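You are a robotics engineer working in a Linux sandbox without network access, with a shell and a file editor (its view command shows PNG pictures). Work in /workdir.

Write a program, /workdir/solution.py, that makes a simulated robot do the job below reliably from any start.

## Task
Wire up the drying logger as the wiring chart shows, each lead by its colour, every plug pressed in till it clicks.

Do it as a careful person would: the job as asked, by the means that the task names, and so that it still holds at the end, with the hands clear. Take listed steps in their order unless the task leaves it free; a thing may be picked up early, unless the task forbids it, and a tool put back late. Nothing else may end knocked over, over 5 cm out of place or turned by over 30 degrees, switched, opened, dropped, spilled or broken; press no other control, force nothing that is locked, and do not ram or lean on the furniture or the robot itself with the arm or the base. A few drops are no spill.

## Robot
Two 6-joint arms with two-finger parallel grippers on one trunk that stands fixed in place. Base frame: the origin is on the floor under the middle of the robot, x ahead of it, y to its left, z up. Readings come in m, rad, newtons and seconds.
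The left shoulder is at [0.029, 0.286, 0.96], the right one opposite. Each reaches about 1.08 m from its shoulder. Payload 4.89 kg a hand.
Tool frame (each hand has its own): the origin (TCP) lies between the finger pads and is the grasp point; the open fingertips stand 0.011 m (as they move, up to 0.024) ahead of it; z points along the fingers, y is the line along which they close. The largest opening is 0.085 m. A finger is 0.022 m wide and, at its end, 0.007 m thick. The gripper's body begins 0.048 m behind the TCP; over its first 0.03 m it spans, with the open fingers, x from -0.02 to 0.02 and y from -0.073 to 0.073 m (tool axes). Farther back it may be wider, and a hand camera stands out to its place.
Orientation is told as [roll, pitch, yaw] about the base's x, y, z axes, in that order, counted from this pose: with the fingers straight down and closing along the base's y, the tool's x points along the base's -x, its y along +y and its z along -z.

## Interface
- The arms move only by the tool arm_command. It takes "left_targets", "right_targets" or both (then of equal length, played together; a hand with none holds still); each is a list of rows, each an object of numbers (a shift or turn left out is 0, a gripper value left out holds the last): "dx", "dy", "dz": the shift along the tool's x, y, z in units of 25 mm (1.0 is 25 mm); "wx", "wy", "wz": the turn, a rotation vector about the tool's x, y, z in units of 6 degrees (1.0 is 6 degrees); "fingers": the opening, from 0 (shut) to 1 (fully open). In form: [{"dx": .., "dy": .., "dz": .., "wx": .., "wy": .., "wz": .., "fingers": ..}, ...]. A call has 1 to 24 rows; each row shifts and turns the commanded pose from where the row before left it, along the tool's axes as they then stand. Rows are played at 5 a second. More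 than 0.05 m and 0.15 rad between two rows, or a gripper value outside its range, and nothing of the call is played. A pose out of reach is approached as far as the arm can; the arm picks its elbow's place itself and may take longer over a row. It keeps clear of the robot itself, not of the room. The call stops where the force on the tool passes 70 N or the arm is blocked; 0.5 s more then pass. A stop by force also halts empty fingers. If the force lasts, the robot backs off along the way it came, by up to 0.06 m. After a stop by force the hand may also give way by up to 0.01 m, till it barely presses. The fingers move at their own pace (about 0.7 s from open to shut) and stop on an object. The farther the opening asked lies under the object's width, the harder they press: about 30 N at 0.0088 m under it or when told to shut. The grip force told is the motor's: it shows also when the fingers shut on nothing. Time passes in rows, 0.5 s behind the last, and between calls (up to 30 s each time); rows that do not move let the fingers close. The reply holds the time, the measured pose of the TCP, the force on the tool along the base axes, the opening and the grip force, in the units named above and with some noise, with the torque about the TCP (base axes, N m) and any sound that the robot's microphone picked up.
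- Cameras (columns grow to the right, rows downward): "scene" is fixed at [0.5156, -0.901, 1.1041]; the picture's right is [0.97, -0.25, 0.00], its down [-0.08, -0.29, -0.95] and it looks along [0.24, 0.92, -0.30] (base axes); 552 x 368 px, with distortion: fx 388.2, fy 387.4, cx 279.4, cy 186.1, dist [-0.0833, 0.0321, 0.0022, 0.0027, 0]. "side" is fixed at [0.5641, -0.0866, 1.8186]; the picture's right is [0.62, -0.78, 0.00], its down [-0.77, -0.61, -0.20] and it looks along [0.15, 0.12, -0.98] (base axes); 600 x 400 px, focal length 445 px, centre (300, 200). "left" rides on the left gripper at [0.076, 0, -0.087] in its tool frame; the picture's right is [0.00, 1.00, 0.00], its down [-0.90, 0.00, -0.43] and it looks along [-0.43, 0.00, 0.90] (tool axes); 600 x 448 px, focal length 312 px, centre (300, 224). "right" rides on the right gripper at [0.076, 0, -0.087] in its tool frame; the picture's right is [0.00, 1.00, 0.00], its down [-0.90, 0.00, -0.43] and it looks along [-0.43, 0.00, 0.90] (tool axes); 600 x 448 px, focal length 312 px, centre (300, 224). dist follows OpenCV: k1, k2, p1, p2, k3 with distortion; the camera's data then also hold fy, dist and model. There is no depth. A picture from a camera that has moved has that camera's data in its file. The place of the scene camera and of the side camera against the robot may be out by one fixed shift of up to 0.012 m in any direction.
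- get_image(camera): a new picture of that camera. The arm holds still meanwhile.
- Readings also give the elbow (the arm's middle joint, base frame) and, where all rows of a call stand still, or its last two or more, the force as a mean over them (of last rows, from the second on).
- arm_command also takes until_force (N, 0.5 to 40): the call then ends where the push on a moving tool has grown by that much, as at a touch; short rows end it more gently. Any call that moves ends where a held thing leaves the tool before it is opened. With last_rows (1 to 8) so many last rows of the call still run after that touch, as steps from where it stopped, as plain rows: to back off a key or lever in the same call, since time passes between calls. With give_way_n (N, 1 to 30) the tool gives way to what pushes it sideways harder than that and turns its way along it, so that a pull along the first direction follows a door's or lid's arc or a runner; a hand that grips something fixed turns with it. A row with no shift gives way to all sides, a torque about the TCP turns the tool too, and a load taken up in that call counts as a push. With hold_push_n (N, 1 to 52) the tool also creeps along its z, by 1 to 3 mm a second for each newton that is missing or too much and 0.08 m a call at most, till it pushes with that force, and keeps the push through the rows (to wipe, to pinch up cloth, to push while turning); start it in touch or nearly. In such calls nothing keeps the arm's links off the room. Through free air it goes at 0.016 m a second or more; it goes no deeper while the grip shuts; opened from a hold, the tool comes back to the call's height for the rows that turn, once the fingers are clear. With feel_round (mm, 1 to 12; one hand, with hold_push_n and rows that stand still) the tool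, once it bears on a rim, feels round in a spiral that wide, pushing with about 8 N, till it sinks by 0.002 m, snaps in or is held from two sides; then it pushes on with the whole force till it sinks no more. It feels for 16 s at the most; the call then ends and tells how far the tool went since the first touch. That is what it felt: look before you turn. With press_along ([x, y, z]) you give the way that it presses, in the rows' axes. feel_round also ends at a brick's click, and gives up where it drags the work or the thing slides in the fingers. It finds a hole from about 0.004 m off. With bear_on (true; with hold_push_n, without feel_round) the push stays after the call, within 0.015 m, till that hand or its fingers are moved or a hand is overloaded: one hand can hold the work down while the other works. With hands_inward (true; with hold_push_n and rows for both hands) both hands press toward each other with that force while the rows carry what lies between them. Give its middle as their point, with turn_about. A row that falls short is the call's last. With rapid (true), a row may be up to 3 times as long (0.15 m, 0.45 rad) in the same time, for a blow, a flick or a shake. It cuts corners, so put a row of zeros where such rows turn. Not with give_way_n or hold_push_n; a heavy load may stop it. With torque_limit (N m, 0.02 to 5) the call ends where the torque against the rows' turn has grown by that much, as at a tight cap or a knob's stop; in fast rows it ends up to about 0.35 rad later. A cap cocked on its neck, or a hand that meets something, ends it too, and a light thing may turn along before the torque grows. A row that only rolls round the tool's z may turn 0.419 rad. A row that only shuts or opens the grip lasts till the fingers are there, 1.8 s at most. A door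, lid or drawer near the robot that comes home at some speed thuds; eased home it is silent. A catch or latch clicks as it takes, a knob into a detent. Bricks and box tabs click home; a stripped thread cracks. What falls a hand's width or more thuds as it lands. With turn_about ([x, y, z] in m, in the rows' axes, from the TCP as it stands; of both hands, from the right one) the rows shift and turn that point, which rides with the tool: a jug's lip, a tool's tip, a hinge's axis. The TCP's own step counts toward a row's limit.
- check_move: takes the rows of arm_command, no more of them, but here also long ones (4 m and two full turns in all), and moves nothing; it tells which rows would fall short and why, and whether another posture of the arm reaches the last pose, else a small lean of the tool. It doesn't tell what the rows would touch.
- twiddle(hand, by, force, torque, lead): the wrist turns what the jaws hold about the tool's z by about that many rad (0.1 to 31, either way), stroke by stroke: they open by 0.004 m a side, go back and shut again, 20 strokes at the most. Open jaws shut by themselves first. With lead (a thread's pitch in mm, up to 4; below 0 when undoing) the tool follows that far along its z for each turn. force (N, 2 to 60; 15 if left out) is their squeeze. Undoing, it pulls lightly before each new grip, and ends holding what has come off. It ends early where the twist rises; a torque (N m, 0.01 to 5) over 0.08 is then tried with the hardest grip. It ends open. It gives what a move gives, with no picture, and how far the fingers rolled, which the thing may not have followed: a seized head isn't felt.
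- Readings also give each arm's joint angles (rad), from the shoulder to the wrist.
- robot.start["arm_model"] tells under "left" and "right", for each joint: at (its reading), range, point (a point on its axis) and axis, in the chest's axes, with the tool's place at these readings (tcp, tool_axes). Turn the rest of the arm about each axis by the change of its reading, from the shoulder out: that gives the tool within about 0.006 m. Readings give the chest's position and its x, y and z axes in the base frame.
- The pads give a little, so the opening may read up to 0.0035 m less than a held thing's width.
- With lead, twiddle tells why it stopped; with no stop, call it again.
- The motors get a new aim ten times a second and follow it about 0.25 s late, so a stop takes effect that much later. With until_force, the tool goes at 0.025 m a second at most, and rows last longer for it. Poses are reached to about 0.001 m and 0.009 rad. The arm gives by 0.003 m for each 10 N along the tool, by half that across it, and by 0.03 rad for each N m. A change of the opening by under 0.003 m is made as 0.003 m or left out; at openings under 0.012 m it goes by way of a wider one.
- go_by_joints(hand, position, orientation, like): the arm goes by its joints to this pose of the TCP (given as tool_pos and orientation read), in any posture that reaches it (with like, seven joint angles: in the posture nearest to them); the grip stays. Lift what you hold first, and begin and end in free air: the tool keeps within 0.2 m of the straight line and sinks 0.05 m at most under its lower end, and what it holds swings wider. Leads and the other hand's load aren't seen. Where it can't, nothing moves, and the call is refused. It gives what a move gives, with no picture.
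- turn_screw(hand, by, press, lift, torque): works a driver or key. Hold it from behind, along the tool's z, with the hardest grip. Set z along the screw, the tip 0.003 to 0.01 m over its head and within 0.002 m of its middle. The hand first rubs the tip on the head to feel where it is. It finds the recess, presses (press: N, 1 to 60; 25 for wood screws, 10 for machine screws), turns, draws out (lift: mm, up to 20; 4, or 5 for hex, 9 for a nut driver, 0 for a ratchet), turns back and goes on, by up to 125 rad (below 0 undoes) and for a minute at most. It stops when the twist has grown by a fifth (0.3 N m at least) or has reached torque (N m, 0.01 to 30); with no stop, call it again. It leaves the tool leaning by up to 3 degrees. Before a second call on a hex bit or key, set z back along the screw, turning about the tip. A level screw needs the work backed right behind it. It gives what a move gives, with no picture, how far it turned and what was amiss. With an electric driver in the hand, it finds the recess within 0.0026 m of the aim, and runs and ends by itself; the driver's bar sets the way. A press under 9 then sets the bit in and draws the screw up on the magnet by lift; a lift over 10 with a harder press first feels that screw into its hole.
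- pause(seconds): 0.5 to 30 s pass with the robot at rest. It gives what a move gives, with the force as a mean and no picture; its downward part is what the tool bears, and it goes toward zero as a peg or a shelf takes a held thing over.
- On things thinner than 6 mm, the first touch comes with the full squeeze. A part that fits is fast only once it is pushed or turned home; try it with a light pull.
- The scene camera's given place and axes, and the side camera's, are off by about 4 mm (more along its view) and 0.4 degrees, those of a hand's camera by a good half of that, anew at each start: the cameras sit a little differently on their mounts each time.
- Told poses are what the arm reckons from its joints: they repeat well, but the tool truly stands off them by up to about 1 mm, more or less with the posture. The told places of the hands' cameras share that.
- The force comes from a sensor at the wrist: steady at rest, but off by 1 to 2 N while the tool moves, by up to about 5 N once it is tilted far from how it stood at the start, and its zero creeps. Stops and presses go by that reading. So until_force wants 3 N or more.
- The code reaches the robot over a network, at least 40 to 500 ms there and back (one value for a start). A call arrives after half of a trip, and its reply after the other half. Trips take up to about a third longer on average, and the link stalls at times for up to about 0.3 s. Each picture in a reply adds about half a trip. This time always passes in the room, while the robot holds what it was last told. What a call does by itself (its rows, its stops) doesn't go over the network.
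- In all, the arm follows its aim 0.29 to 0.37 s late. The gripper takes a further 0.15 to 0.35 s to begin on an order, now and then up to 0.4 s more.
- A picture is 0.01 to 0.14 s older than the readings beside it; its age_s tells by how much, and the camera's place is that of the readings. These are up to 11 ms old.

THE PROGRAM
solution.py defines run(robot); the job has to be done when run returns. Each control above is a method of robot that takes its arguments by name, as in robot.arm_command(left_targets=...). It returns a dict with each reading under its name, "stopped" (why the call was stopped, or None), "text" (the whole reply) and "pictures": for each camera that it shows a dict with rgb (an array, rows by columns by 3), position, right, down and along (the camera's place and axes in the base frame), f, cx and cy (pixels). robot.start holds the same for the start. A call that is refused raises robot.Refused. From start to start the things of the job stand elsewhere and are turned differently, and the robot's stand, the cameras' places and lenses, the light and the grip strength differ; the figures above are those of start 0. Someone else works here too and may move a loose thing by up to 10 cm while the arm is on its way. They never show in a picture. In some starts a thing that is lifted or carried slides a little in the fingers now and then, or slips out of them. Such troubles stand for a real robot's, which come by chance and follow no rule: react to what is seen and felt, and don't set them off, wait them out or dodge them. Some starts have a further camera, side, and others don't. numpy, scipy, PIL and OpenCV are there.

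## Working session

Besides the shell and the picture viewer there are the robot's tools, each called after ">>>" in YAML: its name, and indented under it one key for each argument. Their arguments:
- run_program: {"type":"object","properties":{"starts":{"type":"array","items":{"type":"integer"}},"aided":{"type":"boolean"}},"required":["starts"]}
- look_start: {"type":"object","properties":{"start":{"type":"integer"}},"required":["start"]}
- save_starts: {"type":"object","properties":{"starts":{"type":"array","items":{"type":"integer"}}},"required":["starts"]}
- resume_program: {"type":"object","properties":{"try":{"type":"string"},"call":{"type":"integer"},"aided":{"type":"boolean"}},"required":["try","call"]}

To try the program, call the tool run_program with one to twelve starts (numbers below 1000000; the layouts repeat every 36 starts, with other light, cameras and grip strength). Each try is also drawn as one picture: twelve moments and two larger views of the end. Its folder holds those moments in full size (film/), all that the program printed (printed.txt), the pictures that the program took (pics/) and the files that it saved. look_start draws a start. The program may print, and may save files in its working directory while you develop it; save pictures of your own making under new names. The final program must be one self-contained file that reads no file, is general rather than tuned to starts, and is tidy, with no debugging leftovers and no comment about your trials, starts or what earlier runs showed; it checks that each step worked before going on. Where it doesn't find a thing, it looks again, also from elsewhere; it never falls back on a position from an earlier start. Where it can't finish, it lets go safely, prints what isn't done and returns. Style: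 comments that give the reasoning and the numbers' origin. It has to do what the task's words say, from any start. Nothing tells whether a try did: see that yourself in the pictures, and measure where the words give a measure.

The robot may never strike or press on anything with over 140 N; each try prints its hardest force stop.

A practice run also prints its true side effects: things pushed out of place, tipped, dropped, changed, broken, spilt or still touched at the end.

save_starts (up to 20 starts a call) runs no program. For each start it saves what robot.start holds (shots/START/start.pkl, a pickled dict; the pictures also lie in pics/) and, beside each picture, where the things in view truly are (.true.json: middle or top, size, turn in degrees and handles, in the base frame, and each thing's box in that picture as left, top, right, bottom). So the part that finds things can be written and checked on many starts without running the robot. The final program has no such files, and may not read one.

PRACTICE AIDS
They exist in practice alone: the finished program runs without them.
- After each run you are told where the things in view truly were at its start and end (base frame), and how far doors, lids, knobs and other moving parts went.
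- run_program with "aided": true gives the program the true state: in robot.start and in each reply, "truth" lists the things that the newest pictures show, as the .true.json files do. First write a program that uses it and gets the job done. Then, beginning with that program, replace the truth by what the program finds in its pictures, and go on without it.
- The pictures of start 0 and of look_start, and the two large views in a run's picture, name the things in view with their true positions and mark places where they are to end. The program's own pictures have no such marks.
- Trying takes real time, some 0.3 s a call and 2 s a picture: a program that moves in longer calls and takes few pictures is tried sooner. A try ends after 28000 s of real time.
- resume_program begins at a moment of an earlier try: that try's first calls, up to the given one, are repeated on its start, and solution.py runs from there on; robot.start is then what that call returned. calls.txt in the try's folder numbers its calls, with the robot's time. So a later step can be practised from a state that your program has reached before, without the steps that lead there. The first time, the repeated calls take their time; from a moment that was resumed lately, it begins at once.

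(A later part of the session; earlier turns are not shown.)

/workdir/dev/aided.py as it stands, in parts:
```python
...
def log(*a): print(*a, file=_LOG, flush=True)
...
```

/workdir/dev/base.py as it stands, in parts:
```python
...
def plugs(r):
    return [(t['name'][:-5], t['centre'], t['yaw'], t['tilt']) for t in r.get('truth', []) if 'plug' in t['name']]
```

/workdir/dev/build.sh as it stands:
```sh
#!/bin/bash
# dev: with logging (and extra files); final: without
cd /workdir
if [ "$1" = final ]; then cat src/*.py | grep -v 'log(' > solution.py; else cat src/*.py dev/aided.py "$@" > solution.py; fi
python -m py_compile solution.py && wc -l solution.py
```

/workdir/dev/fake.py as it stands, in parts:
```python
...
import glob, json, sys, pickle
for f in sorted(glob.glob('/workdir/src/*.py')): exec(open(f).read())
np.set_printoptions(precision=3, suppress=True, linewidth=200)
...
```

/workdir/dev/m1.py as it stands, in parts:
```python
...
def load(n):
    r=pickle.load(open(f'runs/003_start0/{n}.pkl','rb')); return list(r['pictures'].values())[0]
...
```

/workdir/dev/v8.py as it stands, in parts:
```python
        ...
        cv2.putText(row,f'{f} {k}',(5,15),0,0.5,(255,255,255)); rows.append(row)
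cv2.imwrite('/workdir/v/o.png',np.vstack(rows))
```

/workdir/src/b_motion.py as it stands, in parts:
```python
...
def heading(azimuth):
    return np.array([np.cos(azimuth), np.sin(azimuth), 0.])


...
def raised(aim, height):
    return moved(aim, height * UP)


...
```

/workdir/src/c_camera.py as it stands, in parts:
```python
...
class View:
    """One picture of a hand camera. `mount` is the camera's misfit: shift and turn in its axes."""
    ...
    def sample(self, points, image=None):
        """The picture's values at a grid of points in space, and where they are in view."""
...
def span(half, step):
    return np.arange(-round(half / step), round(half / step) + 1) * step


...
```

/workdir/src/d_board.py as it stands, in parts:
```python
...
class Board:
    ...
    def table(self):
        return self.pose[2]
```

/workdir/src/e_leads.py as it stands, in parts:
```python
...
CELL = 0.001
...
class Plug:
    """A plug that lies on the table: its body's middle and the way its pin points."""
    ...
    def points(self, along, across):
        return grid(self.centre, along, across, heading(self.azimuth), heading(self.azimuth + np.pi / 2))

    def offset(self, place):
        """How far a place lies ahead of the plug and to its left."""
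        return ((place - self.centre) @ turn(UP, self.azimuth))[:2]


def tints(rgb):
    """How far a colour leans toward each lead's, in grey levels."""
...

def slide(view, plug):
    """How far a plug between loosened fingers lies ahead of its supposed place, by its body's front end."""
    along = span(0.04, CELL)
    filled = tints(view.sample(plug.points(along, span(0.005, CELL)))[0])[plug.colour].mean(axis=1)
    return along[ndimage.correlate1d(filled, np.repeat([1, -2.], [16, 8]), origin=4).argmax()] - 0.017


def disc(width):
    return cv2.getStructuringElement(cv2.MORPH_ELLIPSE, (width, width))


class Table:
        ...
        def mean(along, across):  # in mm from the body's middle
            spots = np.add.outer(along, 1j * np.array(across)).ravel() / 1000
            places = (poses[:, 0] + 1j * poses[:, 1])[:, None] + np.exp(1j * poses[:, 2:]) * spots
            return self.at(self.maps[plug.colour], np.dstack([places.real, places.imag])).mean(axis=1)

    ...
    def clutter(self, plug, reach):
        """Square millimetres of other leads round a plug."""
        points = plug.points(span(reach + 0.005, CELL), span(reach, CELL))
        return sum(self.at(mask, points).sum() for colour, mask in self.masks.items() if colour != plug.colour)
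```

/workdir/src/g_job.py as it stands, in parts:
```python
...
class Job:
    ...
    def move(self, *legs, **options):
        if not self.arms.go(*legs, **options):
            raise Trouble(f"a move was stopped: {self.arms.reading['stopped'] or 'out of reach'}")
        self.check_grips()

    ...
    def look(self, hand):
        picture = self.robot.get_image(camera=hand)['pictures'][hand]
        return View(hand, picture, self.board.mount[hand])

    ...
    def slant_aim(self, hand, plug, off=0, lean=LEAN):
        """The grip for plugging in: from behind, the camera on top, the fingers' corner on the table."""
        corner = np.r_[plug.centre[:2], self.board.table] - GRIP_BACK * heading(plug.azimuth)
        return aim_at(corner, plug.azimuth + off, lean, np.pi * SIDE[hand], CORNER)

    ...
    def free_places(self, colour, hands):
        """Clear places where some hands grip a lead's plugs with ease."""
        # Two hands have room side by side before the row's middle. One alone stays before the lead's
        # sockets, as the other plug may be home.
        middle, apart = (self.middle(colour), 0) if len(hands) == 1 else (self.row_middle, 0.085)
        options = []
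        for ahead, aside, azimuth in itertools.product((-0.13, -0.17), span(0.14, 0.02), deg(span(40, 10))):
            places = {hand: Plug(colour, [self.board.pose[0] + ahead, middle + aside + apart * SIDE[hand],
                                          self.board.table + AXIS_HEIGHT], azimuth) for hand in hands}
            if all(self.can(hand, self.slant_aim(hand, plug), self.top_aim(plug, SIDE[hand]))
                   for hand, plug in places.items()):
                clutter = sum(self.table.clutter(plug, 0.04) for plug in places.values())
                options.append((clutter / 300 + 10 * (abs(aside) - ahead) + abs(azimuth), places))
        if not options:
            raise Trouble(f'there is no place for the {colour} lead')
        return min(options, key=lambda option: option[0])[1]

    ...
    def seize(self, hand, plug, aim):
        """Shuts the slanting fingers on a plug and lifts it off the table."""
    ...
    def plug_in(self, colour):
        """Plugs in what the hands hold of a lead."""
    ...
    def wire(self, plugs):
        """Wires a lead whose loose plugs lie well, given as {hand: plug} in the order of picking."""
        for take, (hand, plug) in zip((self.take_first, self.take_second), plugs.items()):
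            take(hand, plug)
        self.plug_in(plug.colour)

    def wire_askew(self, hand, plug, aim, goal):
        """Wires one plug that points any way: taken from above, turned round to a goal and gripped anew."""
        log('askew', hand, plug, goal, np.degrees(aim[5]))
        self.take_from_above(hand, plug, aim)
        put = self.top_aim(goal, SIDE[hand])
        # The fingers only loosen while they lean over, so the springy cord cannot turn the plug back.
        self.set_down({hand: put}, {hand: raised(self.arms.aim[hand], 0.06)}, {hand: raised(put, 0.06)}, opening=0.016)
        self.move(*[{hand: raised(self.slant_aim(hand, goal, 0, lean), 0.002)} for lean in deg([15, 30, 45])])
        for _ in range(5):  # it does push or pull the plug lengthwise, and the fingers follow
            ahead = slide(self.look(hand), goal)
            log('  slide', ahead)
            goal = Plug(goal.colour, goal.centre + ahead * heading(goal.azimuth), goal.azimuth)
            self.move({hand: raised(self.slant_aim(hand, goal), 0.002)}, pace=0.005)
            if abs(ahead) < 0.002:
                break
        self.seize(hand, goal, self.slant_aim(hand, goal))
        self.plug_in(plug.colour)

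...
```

```bash
cd /workdir && cat > dev/t_slide.py <<'EOF'
import pickle, glob
exec(''.join(open(f).read() for f in sorted(glob.glob('/workdir/src/*.py'))))
rows=[]; tiles=[]
def slide2(view, plug, half):
    along = span(0.04, CELL)
    filled = tints(view.sample(plug.points(along, span(half, CELL)))[0])[plug.colour].mean(axis=1)
    return along[ndimage.correlate1d(filled, np.repeat([1, -2.], [16, 8]), origin=4).argmax()] - 0.017
for f in sorted(glob.glob('/workdir/runs/030*/frames.pkl')):
    for hand,pic,mount,c,centre,az,true,t,pose in pickle.load(open(f,'rb')):
        v=View(hand,pic,mount); p=Plug(c,centre,az)
        e=[1000*(slide2(v,p,h)-true[0]) for h in (.005,.008,.011,.014,.018)]
        rows.append(e)
        img=v.sample(p.points(span(.04,.0004)[::-1],span(.02,.0004)[::-1]))[0].astype(np.uint8).copy()
        y=int(100-(true[0]+.014)/.0004); cv2.line(img,(0,y),(10,y),(255,0,255),1)
        cv2.putText(img,'%.0f %.0f'%(e[0],e[3]),(2,195),0,.45,(255,255,255))
        tiles.append(img)
rows=np.array(rows); print(np.round(np.median(rows,0),1), np.round(np.percentile(rows,[3,10,90,97],axis=0),1))
while len(tiles)%16: tiles.append(tiles[0]*0)
cv2.imwrite('/workdir/v/o.png',np.vstack([np.hstack(tiles[i:i+16]) for i in range(0,len(tiles),16)])[...,::-1])
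EOF
python dev/t_slide.py; grep -B8 -A3 '\[81\]' runs/030_start13/log.txt | cut -c1-200; sed -n 76,84p runs/030_start13/calls.txt;  grep -B4 -A3 '\[63\]' runs/030_start4/log.txt | cut -c1-200; sed -n 60,66p runs/030_start4/calls.txt
```

```text
[ 0.1  0.1  0.1  0.  -0. ] [[ -9.   -5.   -4.9  -4.9 -24.9]
 [ -5.8  -4.   -1.2  -1.3 -24. ]
 [  1.2   1.1   1.    1.2   1.2]
 [  2.    2.    2.    2.6   3. ]]
  SLIDE est 6.0 true 5.5 4.0 az -18 tilt 90 0.746
  slide 0.00547753267945672
  SLIDE est 4.0 true 3.0 3.0 az -19 tilt 91 0.746
  slide 0.0030110758813917116
  SLIDE est 6.0 true 5.0 3.0 az -19 tilt 91 0.746
  slide 0.0050000000000000044
  SLIDE est 5.0 true 4.0 2.9 az -17 tilt 91 0.746
  slide 0.003978427639272586
   [81] 160.8 stopped stopped in row 1 (left hand): the force on the tool passed its limit at 78 N (the readings are from after the  heard None 0.0316 0.0236
TROUBLE white a move was stopped: stopped in row 1 (left hand): the force on the tool passed its limit at 78 N (the readings are from after the stop); the commanded pose is now the measured one
--- step at call 102, clock 206.9
plugs {'blue': [b(0.7886,0.2632)@12, b(0.7971,0.2077)@8], 'green': [g(0.8111,0.0902)@-4, g(0.8136,0.1462)@0], 'white': [w(0.7776,-0.0568)@-12, w(0.7801,-0.0733)@-8], 'red': [r(0.7436,-0.1898)@-8, r(0.
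76 155.5 s get_image
77 156.8 s arm_command
78 157.1 s get_image
79 159.2 s arm_command
80 159.5 s get_image
81 160.8 s arm_command
82 161.1 s get_image
83 167.1 s arm_command
84 170.6 s arm_command
plugs {'blue': [b(0.7975,0.3153)@8, b(0.7895,0.3708)@8], 'green': [g(0.7370,0.1158)@-22, g(0.7560,0.1688)@-18], 'white': [w(0.7730,-0.0867)@-26, w(0.7970,-0.0357)@-24], 'red': [r(0.8045,-0.2467)@-14, 
askew left y(0.7550,-0.1332)@48 y(0.7550,-0.1467)@0 132.0
   [60] sight left y(0.7543,-0.1341)@48 crowd 65 score 0.96/1.04 err [-1.4  0.5] 1 83
  top grip 0.004 0.005 height 0.01063350013387332
   [63] 118.3 stopped stopped in row 1 (left hand): the force on the tool passed its limit at 70 N (the readings are from after the  heard None 0.0 0.0244
  grip 0.0 25.7
TROUBLE yellow the left hand missed its plug
--- step at call 76, clock 139.3
60 113.0 s get_image
61 114.8 s arm_command
62 116.9 s arm_command
63 118.3 s arm_command
64 119.7 s arm_command
65 119.8 s get_image
66 125.5 s arm_command
```

View /workdir/v/o.png

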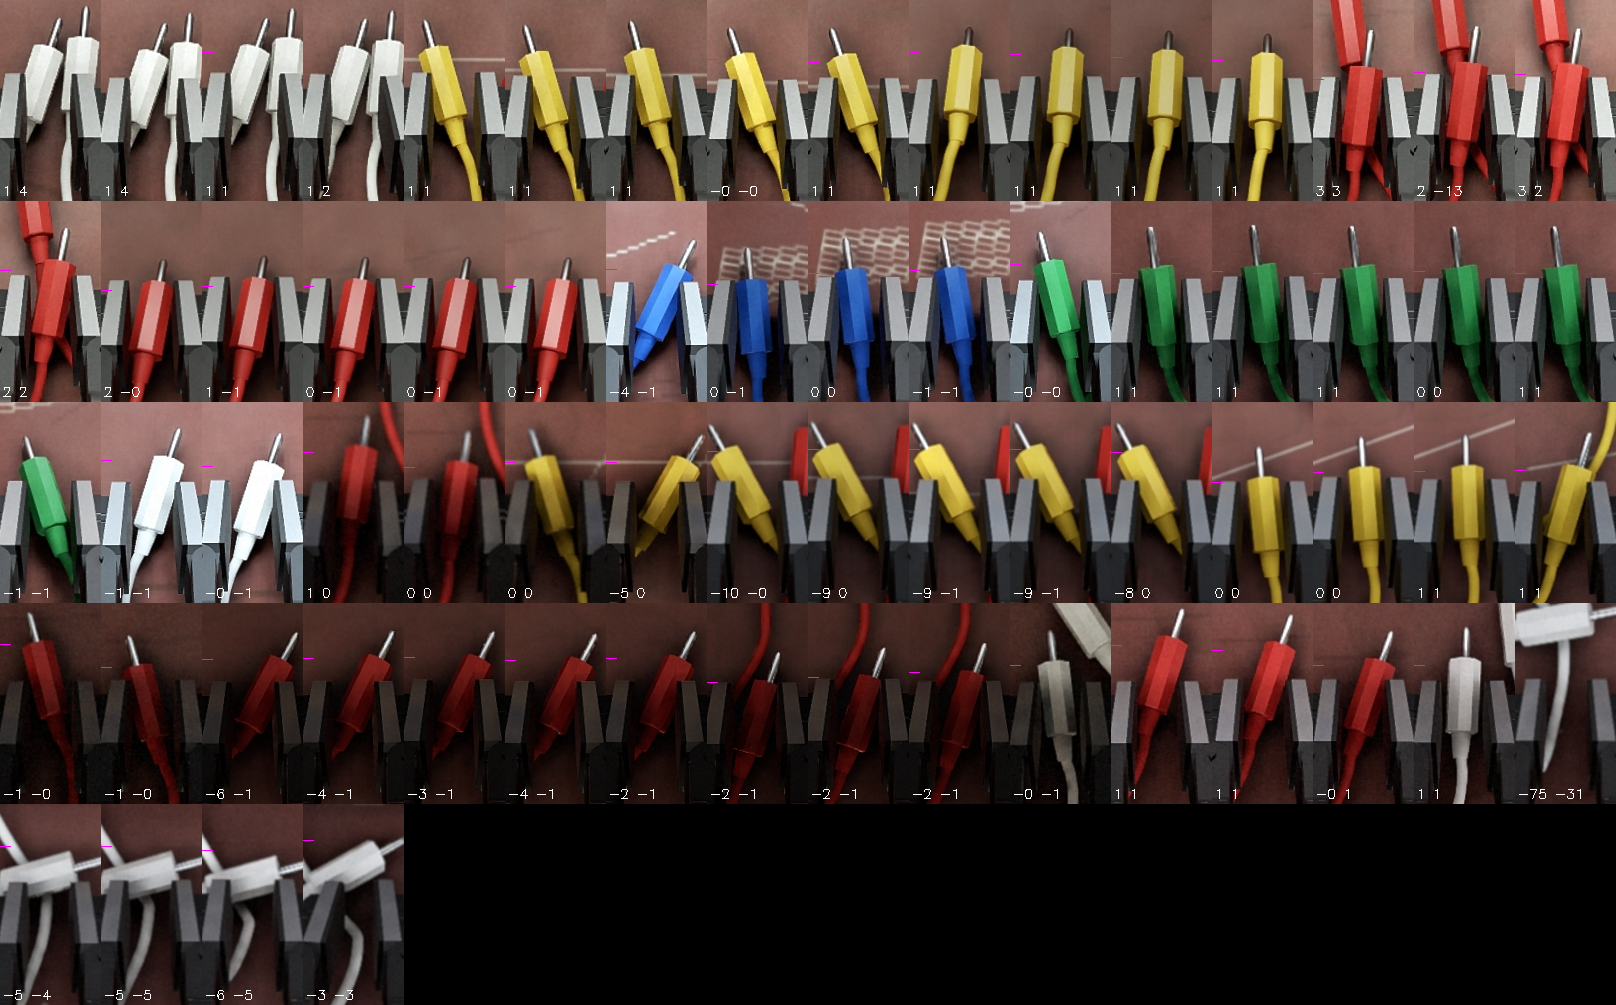

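```bash
cd /workdir && python - <<'EOF'
import re
p='src/e_leads.py'; s=open(p).read()
old=s[s.index('def slide(view, plug):'):s.index('def disc(width):')]
new='''def found_between_fingers(view, plug):
    """A plug that may have slid lengthwise between loosened fingers, placed by its body's front end."""
    along = span(0.03, CELL)
    filled = tints(view.sample(plug.points(along, span(0.011, CELL)))[0])[plug.colour].mean(axis=1)
    front = along[ndimage.correlate1d(filled, np.repeat([1, -2.], [16, 8]), origin=4).argmax()]
    ahead = front - 0.017  # half the body, and 3 mm because the slanting view shows its top
    return Plug(plug.colour, plug.centre + ahead * heading(plug.azimuth), plug.azimuth)


'''
s=s.replace(old,new); open(p,'w').write(s)
p='src/g_job.py'; s=open(p).read()
old=s[s.index("        for _ in range(5):  # it does push"):s.index("        self.plug_in(plug.colour)\n\n    # ---- after a mishap")]
new='''        for follows in (True, True, True, False):  # the cord does push or pull it lengthwise
            seen = found_between_fingers(self.look(hand), goal)
            log('  slide', goal.offset(seen.centre))
            if not follows or np.linalg.norm(seen.centre - goal.centre) < 0.0035:
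                break
            goal = seen
            self.move({hand: raised(self.slant_aim(hand, goal), 0.002)}, pace=0.003, until_force=15)
        self.seize(hand, seen, self.slant_aim(hand, goal))
'''
s=s.replace(old,new)
s=s.replace('''                clutter = sum(self.table.clutter(plug, 0.04) for plug in places.values())
                options.append((clutter / 300 + 10 * (abs(aside) - ahead) + abs(azimuth), places))
''','''                clutter = sum(self.table.clutter(plug, 0.04) for plug in places.values())
                taken = any(np.linalg.norm(own.centre - plug.centre) < 0.05
                            for own in self.table.plugs[colour] for plug in places.values())
                options.append((clutter / 300 + 2 * taken + 10 * (abs(aside) - ahead) + abs(azimuth), places))
''')
open(p,'w').write(s)
EOF
cat > dev/t_slide2.py <<'EOF'
import pickle, glob
exec(''.join(open(f).read() for f in sorted(glob.glob('/workdir/src/*.py'))))
E=[]
for f in sorted(glob.glob('/workdir/runs/030*/frames.pkl')):
    for hand,pic,mount,c,centre,az,true,t,pose in pickle.load(open(f,'rb')):
        v=View(hand,pic,mount); p=Plug(c,centre,az)
        E.append(1000*(p.offset(found_between_fingers(v,p).centre)[0]-true[0]))
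print(np.round(E))
EOF
python dev/t_slide2.py; dev/build.sh; grep -l 'NO CLICK' runs/02[2-7]*/log.txt; grep -c askew runs/02[2467]*/log.txt | grep -v ':0'; cat dev/summ.py
```

```text
[  3.   1.   1.   1.   1.   1.   1.  -0.   1.   0.   1.   1.   1.   3.
   1.   2.   2.   1.   0.   0.   0.   0.  -1.  -1.   0.  -1.  -0.   1.
   1.   1.   0.   1.  -1.  -1.  -0.   1.   0.   0.   0.  -0.   0.  -1.
  -1.   0.   0.   0.   1.   1.  -0.  -0.  -0.  -1.  -1.  -1.  -1.  -1.
  -1.  -1.  -1.   1.   1.  -0.   1. -77.  -5.  -5.  -5.  -3.]
1374 solution.py
runs/026_start156/log.txt:32
runs/026_start161/log.txt:22
import re,glob,sys,numpy as np
allf=[]; offs=[]
for f in sorted([f for r in sys.argv[1:] for f in glob.glob(f'runs/{r}_start*/log.txt')], key=lambda f:int(re.findall(r'start(\d+)',f)[0])):
    L=open(f).read().splitlines(); out=[]; hand=None; pick={}
    for i,l in enumerate(L):
        w=l.split()
        if not w: continue
        if w[0]=='bear':
            if w[1]!=hand: hand,cur,done=w[1],[],False
            if not done:
                cur.append(float(w[3]))
                if 'snap' in l: out.append(max(cur)); done=True
        elif w[0]=='ring': hand=None
        elif w[0]=='pick': pick[w[1]]=(float(w[4]),float(L[i+1].split()[1]) if 'grip' in L[i+1] else np.nan)
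        elif 'inhand' in l: offs.append((abs(pick[w[2]][0]),pick[w[2]][1]*1000,float(w[4]),float(w[6]),float(w[8]),float(w[10])))
    allf+=out; T='\n'.join(L)
    print(re.findall(r'start(\d+)',f)[0],'steps',T.count('--- step'),'shift',len(re.findall('^shift',T,re.M)),'pull',T.count('pull free'),'trouble',T.count('TROUBLE'),'thud',T.count('thud'),'shoulder',T.count('SHOULDER'),'rock',T.count('rock'),'pushes',T.count(' push '),'click N %.0f..%.0f'%(min(out,default=0),max(out,default=0)),'end',L[-1][:14])
print('click force mean %.1f max %.1f'%(np.mean(allf),np.max(allf)))
if offs:
    A=np.array(offs); np.set_printoptions(precision=2,suppress=True)
    for name,m in (('off<=8',A[:,0]<=8),('off>8',A[:,0]>8)):
        if m.any(): print(name,m.sum(),'width,along,across,side,tilt min',np.nanmin(A[m,1:],0),'max',np.nanmax(A[m,1:],0))
```

>>> run_program:
  starts: [180,185,192,194,195,196,197,198,199,209,212,215]

```text
start 180: the program ran to its end; ended at 654 s after 322 calls; force stops 0; side effects: none; picture: runs/031_start180/film.png
truly, at the start (base frame, m): green lead middle [0.701, 0.071, 0.744]; green plug middle [0.818, 0.092, 0.746], turned -93.0 degrees; green plug middle [0.814, 0.035, 0.747], turned -95.0 degrees; blue lead middle [0.671, 0.323, 0.743]; blue plug middle [0.787, 0.341, 0.746], turned -95.0 degrees; blue plug middle [0.782, 0.285, 0.746], turned -95.0 degrees; white lead middle [0.705, 0.01, 0.743]; white plug middle [0.818, -0.024, 0.746], turned -120.0 degrees; white plug middle [0.79, -0.072, 0.746], turned -120.0 degrees; yellow lead middle [0.649, -0.446, 0.743]; yellow plug middle [0.738, -0.368, 0.746], turned -62.0 degrees; yellow plug middle [0.763, -0.418, 0.746], turned -62.0 degrees; red lead middle [0.64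, -0.242, 0.743]; red plug middle [0.739, -0.179, 0.746], turned -71.0 degrees; red plug middle [0.757, -0.232, 0.746], turned -71.0 degrees
truly, at the end (base frame, m): green lead middle [0.862, 0.173, 0.796]; green plug middle [0.885, 0.28, 0.797], turned 83.0 degrees; green plug middle [0.885, 0.065, 0.801], turned 106.0 degrees; blue lead middle [0.856, 0.057, 0.799]; blue plug middle [0.885, 0.165, 0.797], turned 82.0 degrees; blue plug middle [0.885, -0.049, 0.801], turned 106.0 degrees; white lead middle [0.86, -0.101, 0.794]; white plug middle [0.885, -0.011, 0.801], turned 83.0 degrees; white plug middle [0.885, -0.21, 0.797], turned 104.0 degrees; yellow lead middle [0.861, -0.191, 0.801]; yellow plug middle [0.885, -0.087, 0.801], turned 85.0 degrees; yellow plug middle [0.885, -0.305, 0.797], turned 103.0 degrees; red lead middle [0.868, -0.263, 0.81]; red plug middle [0.885, -0.125, 0.801], turned 83.0 degrees; red plug middle [0.885, -0.4, 0.797], turned 102.0 degrees
All ten plugs clicked home.

start 185: the program ran to its end; ended at 760 s after 347 calls; force stops 0; side effects: none; picture: runs/031_start185/film.png
truly, at the start (base frame, m): green lead middle [0.687, 0.076, 0.743]; green plug middle [0.796, 0.128, 0.746], turned -75.0 degrees; green plug middle [0.804, 0.073, 0.746], turned -84.0 degrees; blue lead middle [0.594, 0.298, 0.74]; blue plug middle [0.706, 0.336, 0.746], turned -85.0 degrees; blue plug middle [0.711, 0.282, 0.746], turned -85.0 degrees; white lead middle [0.661, 0.041, 0.743]; white plug middle [0.781, 0.023, 0.747], turned -108.0 degrees; white plug middle [0.755, -0.022, 0.746], turned -110.0 degrees; yellow lead middle [0.691, -0.382, 0.743]; yellow plug middle [0.774, -0.298, 0.746], turned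 -59.0 degrees; yellow plug middle [0.803, -0.345, 0.746], turned -59.0 degrees; red lead middle [0.644, -0.084, 0.743]; red plug middle [0.762, -0.092, 0.746], turned -107.0 degrees; red plug middle [0.745, -0.145, 0.746], turned -107.0 degrees
truly, at the end (base frame, m): green lead middle [0.862, 0.224, 0.796]; green plug middle [0.885, 0.33, 0.797], turned 80.0 degrees; green plug middle [0.885, 0.115, 0.801], turned 101.0 degrees; blue lead middle [0.861, 0.102, 0.794]; blue plug middle [0.885, 0.215, 0.797], turned 81.0 degrees; blue plug middle [0.885, 0.001, 0.801], turned 107.0 degrees; white lead middle [0.856, -0.06, 0.796]; white plug middle [0.885, 0.039, 0.801], turned 83.0 degrees; white plug middle [0.885, -0.16, 0.797], turned 102.0 degrees; yellow lead middle [0.861, -0.146, 0.797]; yellow plug middle [0.885, -0.037, 0.801], turned 78.0 degrees; yellow plug middle [0.885, -0.255, 0.797], turned 99.0 degrees; red lead middle [0.869, -0.212, 0.808]; red plug middle [0.885, -0.075, 0.801], turned 84.0 degrees; red plug middle [0.885, -0.35, 0.797], turned 100.0 degrees
All ten plugs clicked home.

start 192: the program ran to its end; ended at 649 s after 321 calls; force stops 0; side effects: none; picture: runs/031_start192/film.png
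truly, at the start (base frame, m): green lead middle [0.707, 0.22, 0.743]; green plug middle [0.825, 0.209, 0.746], turned -109.0 degrees; green plug middle [0.806, 0.156, 0.746], turned -109.0 degrees; blue lead middle [0.65, 0.35, 0.743]; blue plug middle [0.767, 0.359, 0.746], turned -100.0 degrees; blue plug middle [0.758, 0.304, 0.746], turned -100.0 degrees; white lead middle [0.714, 0.026, 0.744]; white plug middle [0.804, 0.1, 0.746], turned -63.0 degrees; white plug middle [0.83, 0.051, 0.746], turned -65.0 degrees; yellow lead middle [0.625, -0.248, 0.742]; yellow plug middle [0.743, -0.262, 0.746], turned -111.0 degrees; yellow plug middle [0.723, -0.314, 0.746], turned -111.0 degrees; red lead middle [0.664, -0.088, 0.744]; red plug middle [0.776, -0.092, 0.746], turned -107.0 degrees; red plug middle [0.77, -0.146, 0.746], turned -104.0 degrees
truly, at the end (base frame, m): green lead middle [0.861, 0.222, 0.796]; green plug middle [0.885, 0.33, 0.797], turned 82.0 degrees; green plug middle [0.885, 0.115, 0.801], turned 103.0 degrees; blue lead middle [0.86, 0.101, 0.794]; blue plug middle [0.885, 0.215, 0.797], turned 85.0 degrees; blue plug middle [0.885, 0.001, 0.801], turned 104.0 degrees; white lead middle [0.855, -0.062, 0.797]; white plug middle [0.885, 0.039, 0.801], turned 80.0 degrees; white plug middle [0.885, -0.16, 0.797], turned 105.0 degrees; yellow lead middle [0.862, -0.136, 0.792]; yellow plug middle [0.885, -0.037, 0.801], turned 82.0 degrees; yellow plug middle [0.885, -0.255, 0.797], turned 101.0 degrees; red lead middle [0.867, -0.212, 0.807]; red plug middle [0.885, -0.075, 0.801], turned 70.0 degrees; red plug middle [0.885, -0.35, 0.797], turned 99.0 degrees
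All ten plugs clicked home.

start 194: the program ran to its end; ended at 553 s after 291 calls; force stops 0; side effects: none; picture: runs/031_start194/film.png
truly, at the start (base frame, m): green lead middle [0.643, 0.165, 0.743]; green plug middle [0.759, 0.141, 0.746], turned -115.0 degrees; green plug middle [0.735, 0.091, 0.746], turned -115.0 degrees; blue lead middle [0.67, 0.273, 0.744]; blue plug middle [0.782, 0.312, 0.746], turned -84.0 degrees; blue plug middle [0.787, 0.255, 0.746], turned -84.0 degrees; white lead middle [0.698, -0.046, 0.743]; white plug middle [0.816, -0.041, 0.746], turned -102.0 degrees; white plug middle [0.804, -0.096, 0.746], turned -102.0 degrees; yellow lead middle [0.593, -0.359, 0.741]; yellow plug middle [0.683, -0.282, 0.746], turned -63.0 degrees; yellow plug middle [0.708, -0.332, 0.746], turned -63.0 degrees; red lead middle [0.666, -0.199, 0.743]; red plug middle [0.769, -0.141, 0.746], turned -74.0 degrees; red plug middle [0.784, -0.195, 0.746], turned -74.0 degrees
truly, at the end (base frame, m): green lead middle [0.861, 0.222, 0.796]; green plug middle [0.885, 0.33, 0.797], turned 84.0 degrees; green plug middle [0.885, 0.115, 0.801], turned 103.0 degrees; blue lead middle [0.859, 0.108, 0.797]; blue plug middle [0.885, 0.215, 0.797], turned 83.0 degrees; blue plug middle [0.885, 0.001, 0.801], turned 105.0 degrees; white lead middle [0.858, -0.057, 0.792]; white plug middle [0.885, 0.039, 0.801], turned 81.0 degrees; white plug middle [0.885, -0.16, 0.797], turned 99.0 degrees; yellow lead middle [0.858, -0.146, 0.798]; yellow plug middle [0.885, -0.037, 0.801], turned 77.0 degrees; yellow plug middle [0.885, -0.255, 0.797], turned 102.0 degrees; red lead middle [0.868, -0.212, 0.809]; red plug middle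 [0.885, -0.075, 0.801], turned 83.0 degrees; red plug middle [0.885, -0.35, 0.797], turned 100.0 degrees
All ten plugs clicked home.

start 195: the program ran to its end; ended at 582 s after 293 calls; force stops 0; side effects: none; picture: runs/031_start195/film.png
truly, at the start (base frame, m): green lead middle [0.687, 0.129, 0.743]; green plug middle [0.803, 0.108, 0.746], turned -114.0 degrees; green plug middle [0.78, 0.057, 0.746], turned -114.0 degrees; blue lead middle [0.672, 0.288, 0.743]; blue plug middle [0.784, 0.25, 0.746], turned -123.0 degrees; blue plug middle [0.754, 0.203, 0.746], turned -123.0 degrees; white lead middle [0.7, -0.037, 0.743]; white plug middle [0.812, -0.002, 0.746], turned -87.0 degrees; white plug middle [0.816, -0.058, 0.746], turned -87.0 degrees; yellow lead middle [0.653, -0.465, 0.743]; yellow plug middle [0.749, -0.396, 0.746], turned -68.0 degrees; yellow plug middle [0.77, -0.448, 0.746], turned -68.0 degrees; red lead middle [0.645, -0.315, 0.743]; red plug middle [0.74, -0.245, 0.746], turned -67.0 degrees; red plug middle [0.762, -0.296, 0.746], turned -67.0 degrees
truly, at the end (base frame, m): green lead middle [0.862, 0.122, 0.796]; green plug middle [0.885, 0.23, 0.797], turned 83.0 degrees; green plug middle [0.885, 0.015, 0.801], turned 104.0 degrees; blue lead middle [0.857, 0.007, 0.798]; blue plug middle [0.885, 0.115, 0.797], turned 82.0 degrees; blue plug middle [0.885, -0.099, 0.801], turned 103.0 degrees; white lead middle [0.858, -0.153, 0.792]; white plug middle [0.885, -0.061, 0.801], turned 83.0 degrees; white plug middle [0.885, -0.26, 0.797], turned 100.0 degrees; yellow lead middle [0.86, -0.245, 0.799]; yellow plug middle [0.885, -0.137, 0.801], turned 79.0 degrees; yellow plug middle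 [0.885, -0.355, 0.797], turned 98.0 degrees; red lead middle [0.869, -0.31, 0.811]; red plug middle [0.885, -0.175, 0.801], turned 81.0 degrees; red plug middle [0.885, -0.45, 0.797], turned 101.0 degrees
All ten plugs clicked home.

start 196: the program ran to its end; ended at 703 s after 373 calls; force stops 0; side effects: none; picture: runs/031_start196/film.png
truly, at the start (base frame, m): green lead middle [0.652, 0.135, 0.745]; green plug middle [0.771, 0.166, 0.746], turned -85.0 degrees; green plug middle [0.763, 0.103, 0.747], turned -98.0 degrees; blue lead middle [0.627, 0.231, 0.743]; blue plug middle [0.713, 0.311, 0.746], turned -60.0 degrees; blue plug middle [0.74, 0.262, 0.746], turned -61.0 degrees; white lead middle [0.683, 0.061, 0.743]; white plug middle [0.799, 0.041, 0.746], turned -113.0 degrees; white plug middle [0.777, -0.01, 0.746], turned -113.0 degrees; yellow lead middle [0.702, -0.282, 0.743]; yellow plug middle [0.817, -0.255, 0.746], turned -91.0 degrees; yellow plug middle [0.816, -0.311, 0.746], turned -91.0 degrees; red lead middle [0.634, -0.119, 0.743]; red plug middle [0.752, -0.113, 0.746], turned -101.0 degrees; red plug middle [0.742, -0.168, 0.746], turned -101.0 degrees
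truly, at the end (base frame, m): green lead middle [0.862, 0.219, 0.797]; green plug middle [0.885, 0.33, 0.797], turned 78.0 degrees; green plug middle [0.885, 0.115, 0.801], turned 104.0 degrees; blue lead middle [0.861, 0.11, 0.798]; blue plug middle [0.885, 0.215, 0.797], turned 82.0 degrees; blue plug middle [0.885, 0.001, 0.801], turned 101.0 degrees; white lead middle [0.858, -0.051, 0.793]; white plug middle [0.885, 0.039, 0.801], turned 83.0 degrees; white plug middle [0.885, -0.16, 0.797], turned 103.0 degrees; yellow lead middle [0.865, -0.13, 0.799]; yellow plug middle [0.885, -0.037, 0.801], turned 82.0 degrees; yellow plug middle [0.885, -0.255, 0.797], turned 101.0 degrees; red lead middle [0.868, -0.212, 0.809]; red plug middle [0.885, -0.075, 0.801], turned 80.0 degrees; red plug middle [0.885, -0.35, 0.797], turned 99.0 degrees
All ten plugs clicked home.

start 197: the program ran to its end; ended at 867 s after 420 calls; force stops 0; side effects: none; picture: runs/031_start197/film.png
truly, at the start (base frame, m): green lead middle [0.689, 0.09, 0.743]; green plug middle [0.795, 0.142, 0.746], turned -78.0 degrees; green plug middle [0.806, 0.088, 0.746], turned -80.0 degrees; blue lead middle [0.669, 0.369, 0.743]; blue plug middle [0.786, 0.385, 0.746], turned -96.0 degrees; blue plug middle [0.78, 0.329, 0.746], turned -96.0 degrees; white lead middle [0.656, -0.017, 0.745]; white plug middle [0.758, 0.029, 0.746], turned -83.0 degrees; white plug middle [0.779, -0.023, 0.746], turned -77.0 degrees; yellow lead middle [0.659, -0.265, 0.743]; yellow plug middle [0.777, -0.256, 0.746], turned -99.0 degrees; yellow plug middle [0.768, -0.311, 0.746], turned -99.0 degrees; red lead middle [0.639, -0.11, 0.743]; red plug middle [0.755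, -0.091, 0.746], turned -92.0 degrees; red plug middle [0.752, -0.146, 0.746], turned -95.0 degrees
truly, at the end (base frame, m): green lead middle [0.861, 0.221, 0.796]; green plug middle [0.885, 0.33, 0.797], turned 81.0 degrees; green plug middle [0.885, 0.115, 0.801], turned 101.0 degrees; blue lead middle [0.863, 0.097, 0.794]; blue plug middle [0.885, 0.215, 0.797], turned 83.0 degrees; blue plug middle [0.885, 0.001, 0.801], turned 102.0 degrees; white lead middle [0.856, -0.058, 0.797]; white plug middle [0.885, 0.039, 0.801], turned 81.0 degrees; white plug middle [0.885, -0.16, 0.797], turned 104.0 degrees; yellow lead middle [0.863, -0.139, 0.793]; yellow plug middle [0.885, -0.037, 0.801], turned 83.0 degrees; yellow plug middle [0.885, -0.255, 0.797], turned 100.0 degrees; red lead middle [0.862, -0.212, 0.813]; red plug middle [0.885, -0.075, 0.801], turned 81.0 degrees; red plug middle [0.885, -0.35, 0.797], turned 102.0 degrees
All ten plugs clicked home.

start 198: the program ran to its end; ended at 617 s after 321 calls; force stops 0; side effects: none; picture: runs/031_start198/film.png
truly, at the start (base frame, m): green lead middle [0.657, 0.211, 0.743]; green plug middle [0.774, 0.198, 0.746], turned -111.0 degrees; green plug middle [0.755, 0.145, 0.746], turned -110.0 degrees; blue lead middle [0.64, 0.319, 0.744]; blue plug middle [0.764, 0.329, 0.746], turned -97.0 degrees; blue plug middle [0.742, 0.265, 0.747], turned -102.0 degrees; white lead middle [0.662, -0.06, 0.743]; white plug middle [0.75, 0.025, 0.746], turned -60.0 degrees; white plug middle [0.769, -0.028, 0.746], turned -56.0 degrees; yellow lead middle [0.624, -0.289, 0.742]; yellow plug middle [0.742, -0.29, 0.746], turned -104.0 degrees; yellow plug middle [0.728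, -0.344, 0.746], turned -104.0 degrees; red lead middle [0.707, -0.167, 0.744]; red plug middle [0.794, -0.089, 0.746], turned -64.0 degrees; red plug middle [0.822, -0.138, 0.746], turned -64.0 degrees
truly, at the end (base frame, m): green lead middle [0.86, 0.222, 0.796]; green plug middle [0.885, 0.33, 0.797], turned 81.0 degrees; green plug middle [0.885, 0.115, 0.801], turned 102.0 degrees; blue lead middle [0.861, 0.1, 0.794]; blue plug middle [0.885, 0.215, 0.797], turned 85.0 degrees; blue plug middle [0.885, 0.001, 0.801], turned 106.0 degrees; white lead middle [0.854, -0.061, 0.798]; white plug middle [0.885, 0.039, 0.801], turned 79.0 degrees; white plug middle [0.885, -0.16, 0.797], turned 101.0 degrees; yellow lead middle [0.858, -0.138, 0.793]; yellow plug middle [0.885, -0.037, 0.801], turned 81.0 degrees; yellow plug middle [0.885, -0.255, 0.797], turned 101.0 degrees; red lead middle [0.864, -0.212, 0.81]; red plug middle [0.885, -0.075, 0.801], turned 80.0 degrees; red plug middle [0.885, -0.35, 0.797], turned 105.0 degrees
All ten plugs clicked home.

start 199: the program ran to its end; ended at 743 s after 344 calls; force stops 0; side effects: none; picture: runs/031_start199/film.png
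truly, at the start (base frame, m): green lead middle [0.697, 0.145, 0.744]; green plug middle [0.813, 0.162, 0.746], turned -94.0 degrees; green plug middle [0.809, 0.107, 0.747], turned -94.0 degrees; blue lead middle [0.629, 0.345, 0.742]; blue plug middle [0.747, 0.339, 0.746], turned -107.0 degrees; blue plug middle [0.73, 0.286, 0.746], turned -107.0 degrees; white lead middle [0.711, 0.098, 0.743]; white plug middle [0.821, 0.051, 0.746], turned -127.0 degrees; white plug middle [0.783, 0.008, 0.746], turned -124.0 degrees; yellow lead middle [0.683, -0.267, 0.744]; yellow plug middle [0.796, -0.304, 0.746], turned -120.0 degrees; yellow plug middle [0.767, -0.35, 0.746], turned -121.0 degrees; red lead middle [0.646, -0.158, 0.743]; red plug middle [0.735, -0.079, 0.746], turned -61.0 degrees; red plug middle [0.759, -0.13, 0.746], turned -61.0 degrees
truly, at the end (base frame, m): green lead middle [0.867, 0.22, 0.798]; green plug middle [0.885, 0.33, 0.797], turned 84.0 degrees; green plug middle [0.885, 0.115, 0.801], turned 102.0 degrees; blue lead middle [0.859, 0.107, 0.797]; blue plug middle [0.885, 0.215, 0.797], turned 81.0 degrees; blue plug middle [0.885, 0.001, 0.801], turned 105.0 degrees; white lead middle [0.86, -0.058, 0.794]; white plug middle [0.885, 0.039, 0.801], turned 84.0 degrees; white plug middle [0.885, -0.16, 0.797], turned 104.0 degrees; yellow lead middle [0.862, -0.138, 0.794]; yellow plug middle [0.885, -0.037, 0.801], turned 84.0 degrees; yellow plug middle [0.885, -0.255, 0.797], turned 102.0 degrees; red lead middle [0.865, -0.212, 0.811]; red plug middle [0.885, -0.075, 0.801], turned 82.0 degrees; red plug middle [0.885, -0.35, 0.797], turned 100.0 degrees
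All ten plugs clicked home.

start 209: the program ran to its end; ended at 744 s after 349 calls; force stops 0; side effects: none; picture: runs/031_start209/film.png
truly, at the start (base frame, m): green lead middle [0.691, 0.182, 0.743]; green plug middle [0.808, 0.2, 0.746], turned -95.0 degrees; green plug middle [0.803, 0.145, 0.746], turned -95.0 degrees; blue lead middle [0.706, 0.39, 0.743]; blue plug middle [0.824, 0.383, 0.746], turned -107.0 degrees; blue plug middle [0.807, 0.33, 0.746], turned -107.0 degrees; white lead middle [0.709, -0.019, 0.743]; white plug middle [0.826, -0.034, 0.746], turned -111.0 degrees; white plug middle [0.806, -0.086, 0.746], turned -111.0 degrees; yellow lead middle [0.616, -0.233, 0.743]; yellow plug middle [0.731, -0.254, 0.747], turned -115.0 degrees; yellow plug middle [0.71, -0.306, 0.746], turned -115.0 degrees; red lead middle [0.687, -0.201, 0.743]; red plug middle [0.79, -0.144, 0.746], turned -75.0 degrees; red plug middle [0.805, -0.198, 0.746], turned -75.0 degrees
truly, at the end (base frame, m): green lead middle [0.863, 0.218, 0.797]; green plug middle [0.885, 0.33, 0.797], turned 81.0 degrees; green plug middle [0.885, 0.115, 0.801], turned 103.0 degrees; blue lead middle [0.861, 0.109, 0.797]; blue plug middle [0.885, 0.215, 0.797], turned 83.0 degrees; blue plug middle [0.885, 0.001, 0.801], turned 101.0 degrees; white lead middle [0.858, -0.053, 0.792]; white plug middle [0.885, 0.039, 0.801], turned 81.0 degrees; white plug middle [0.885, -0.16, 0.797], turned 99.0 degrees; yellow lead middle [0.858, -0.137, 0.793]; yellow plug middle [0.885, -0.037, 0.801], turned 70.0 degrees; yellow plug middle [0.885, -0.255, 0.797], turned 105.0 degrees; red lead middle [0.865, -0.213, 0.809]; red plug middle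 [0.885, -0.075, 0.801], turned 79.0 degrees; red plug middle [0.885, -0.35, 0.797], turned 100.0 degrees
All ten plugs clicked home.

start 212: the program ran to its end; ended at 619 s after 318 calls; force stops 0; side effects: none; picture: runs/031_start212/film.png
truly, at the start (base frame, m): green lead middle [0.679, 0.098, 0.743]; green plug middle [0.758, 0.186, 0.746], turned -55.0 degrees; green plug middle [0.789, 0.14, 0.746], turned -55.0 degrees; blue lead middle [0.62, 0.26, 0.742]; blue plug middle [0.724, 0.316, 0.746], turned -76.0 degrees; blue plug middle [0.737, 0.262, 0.746], turned -76.0 degrees; white lead middle [0.712, -0.025, 0.743]; white plug middle [0.809, 0.042, 0.746], turned -69.0 degrees; white plug middle [0.829, -0.01, 0.746], turned -69.0 degrees; yellow lead middle [0.695, -0.269, 0.743]; yellow plug middle [0.813, -0.274, 0.746], turned -106.0 degrees; yellow plug middle [0.797, -0.328, 0.746], turned -106.0 degrees; red lead middle [0.671, -0.234, 0.743]; red plug middle [0.749, -0.145, 0.746], turned -55.0 degrees; red plug middle [0.781, -0.191, 0.746], turned -55.0 degrees
truly, at the end (base frame, m): green lead middle [0.863, 0.223, 0.796]; green plug middle [0.885, 0.33, 0.797], turned 86.0 degrees; green plug middle [0.885, 0.115, 0.801], turned 107.0 degrees; blue lead middle [0.856, 0.107, 0.799]; blue plug middle [0.885, 0.215, 0.797], turned 82.0 degrees; blue plug middle [0.885, 0.001, 0.801], turned 104.0 degrees; white lead middle [0.858, -0.053, 0.793]; white plug middle [0.885, 0.039, 0.801], turned 85.0 degrees; white plug middle [0.885, -0.16, 0.797], turned 105.0 degrees; yellow lead middle [0.858, -0.135, 0.794]; yellow plug middle [0.885, -0.037, 0.801], turned 85.0 degrees; yellow plug middle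 [0.885, -0.255, 0.797], turned 105.0 degrees; red lead middle [0.864, -0.212, 0.811]; red plug middle [0.885, -0.075, 0.801], turned 80.0 degrees; red plug middle [0.885, -0.35, 0.797], turned 99.0 degrees
All ten plugs clicked home.

start 215: the program ran to its end; ended at 694 s after 352 calls; force stops 0; side effects: none; picture: runs/031_start215/film.png
truly, at the start (base frame, m): green lead middle [0.703, 0.14, 0.743]; green plug middle [0.801, 0.204, 0.747], turned -73.0 degrees; green plug middle [0.823, 0.15, 0.746], turned -72.0 degrees; blue lead middle [0.704, 0.21, 0.744]; blue plug middle [0.78, 0.299, 0.746], turned -53.0 degrees; blue plug middle [0.814, 0.255, 0.746], turned -55.0 degrees; white lead middle [0.689, 0.011, 0.743]; white plug middle [0.803, 0.041, 0.746], turned -89.0 degrees; white plug middle [0.804, -0.015, 0.746], turned -89.0 degrees; yellow lead middle [0.679, -0.353, 0.743]; yellow plug middle [0.793, -0.324, 0.746], turned -90.0 degrees; yellow plug middle [0.793, -0.38, 0.746], turned -90.0 degrees; red lead middle [0.658, -0.203, 0.743]; red plug middle [0.74, -0.118, 0.746], turned -57.0 degrees; red plug middle [0.77, -0.165, 0.746], turned -57.0 degrees
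truly, at the end (base frame, m): green lead middle [0.867, 0.22, 0.802]; green plug middle [0.885, 0.33, 0.797], turned 83.0 degrees; green plug middle [0.885, 0.115, 0.801], turned 106.0 degrees; blue lead middle [0.861, 0.1, 0.794]; blue plug middle [0.885, 0.215, 0.797], turned 84.0 degrees; blue plug middle [0.885, 0.001, 0.801], turned 102.0 degrees; white lead middle [0.858, -0.062, 0.796]; white plug middle [0.885, 0.039, 0.801], turned 84.0 degrees; white plug middle [0.885, -0.16, 0.797], turned 105.0 degrees; yellow lead middle [0.857, -0.146, 0.799]; yellow plug middle [0.885, -0.037, 0.801], turned 81.0 degrees; yellow plug middle [0.885, -0.255, 0.797], turned 101.0 degrees; red lead middle [0.865, -0.212, 0.81]; red plug middle [0.885, -0.075, 0.801], turned 81.0 degrees; red plug middle [0.885, -0.35, 0.797], turned 103.0 degrees
All ten plugs clicked home.
```

```bash
cd /workdir && python dev/summ.py 031; grep -hE 'stopped|REACH|CAUGHT|EMPTY|NO CLICK|TROUBLE' runs/031*/log.txt | cut -c1-200 | head -20; cp -r src dev/src_v5; dev/build.sh final; python -m pyflakes solution.py 2>&1 | head; awk 'length>120{print FILENAME": "FNR": "length}' solution.py; cat runs/031_start197/printed.txt
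```

```text
180 steps 6 shift 1 pull 0 trouble 0 thud 0 shoulder 4 rock 0 pushes 30 click N 12..26 end plugged 10 10 
185 steps 7 shift 2 pull 0 trouble 0 thud 0 shoulder 3 rock 0 pushes 26 click N 9..24 end plugged 10 10 
192 steps 7 shift 2 pull 0 trouble 0 thud 0 shoulder 1 rock 0 pushes 25 click N 9..24 end plugged 10 10 
194 steps 5 shift 0 pull 0 trouble 0 thud 0 shoulder 2 rock 0 pushes 30 click N 9..23 end plugged 10 10 
195 steps 6 shift 1 pull 0 trouble 0 thud 0 shoulder 1 rock 0 pushes 26 click N 9..24 end plugged 10 10 
196 steps 7 shift 2 pull 0 trouble 0 thud 0 shoulder 5 rock 0 pushes 30 click N 11..25 end plugged 10 10 
197 steps 10 shift 5 pull 0 trouble 0 thud 0 shoulder 2 rock 0 pushes 27 click N 11..24 end plugged 10 10 
198 steps 6 shift 1 pull 0 trouble 0 thud 0 shoulder 1 rock 0 pushes 29 click N 9..24 end plugged 10 10 
199 steps 6 shift 1 pull 0 trouble 0 thud 0 shoulder 5 rock 0 pushes 27 click N 8..24 end plugged 10 10 
209 steps 7 shift 2 pull 0 trouble 0 thud 0 shoulder 4 rock 0 pushes 27 click N 10..25 end plugged 10 10 
212 steps 6 shift 1 pull 0 trouble 0 thud 0 shoulder 0 rock 0 pushes 31 click N 9..23 end plugged 10 10 
215 steps 8 shift 3 pull 0 trouble 0 thud 0 shoulder 3 rock 0 pushes 29 click N 10..26 end plugged 10 10 
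click force mean 16.7 max 26.5
   [129] 252.3 stopped stopped in row 1 (left hand): the held thing left the tool; the commanded pose is now the measured one heard None 0.0094 0.0238
   [238] 475.5 stopped stopped in row 1 (right hand): the held thing left the tool; the commanded pose is now the measured one heard None 0.0238 0.0094
   [361] 675.7 stopped stopped in row 1 (left hand): the held thing left the tool; the commanded pose is now the measured one heard None 0.0075 0.0237
   [76] 146.8 stopped stopped in row 1 (right hand): the held thing left the tool; the commanded pose is now the measured one heard None 0.0236 0.0088
   [170] 324.5 stopped stopped in row 1 (left hand): the held thing left the tool; the commanded pose is now the measured one heard None 0.0077 0.0235
1296 solution.py
python3.13: No module named pyflakes
solution.py: 187: 121
solution.py: 553: 125
solution.py: 1006: 122
All ten plugs clicked home.
```

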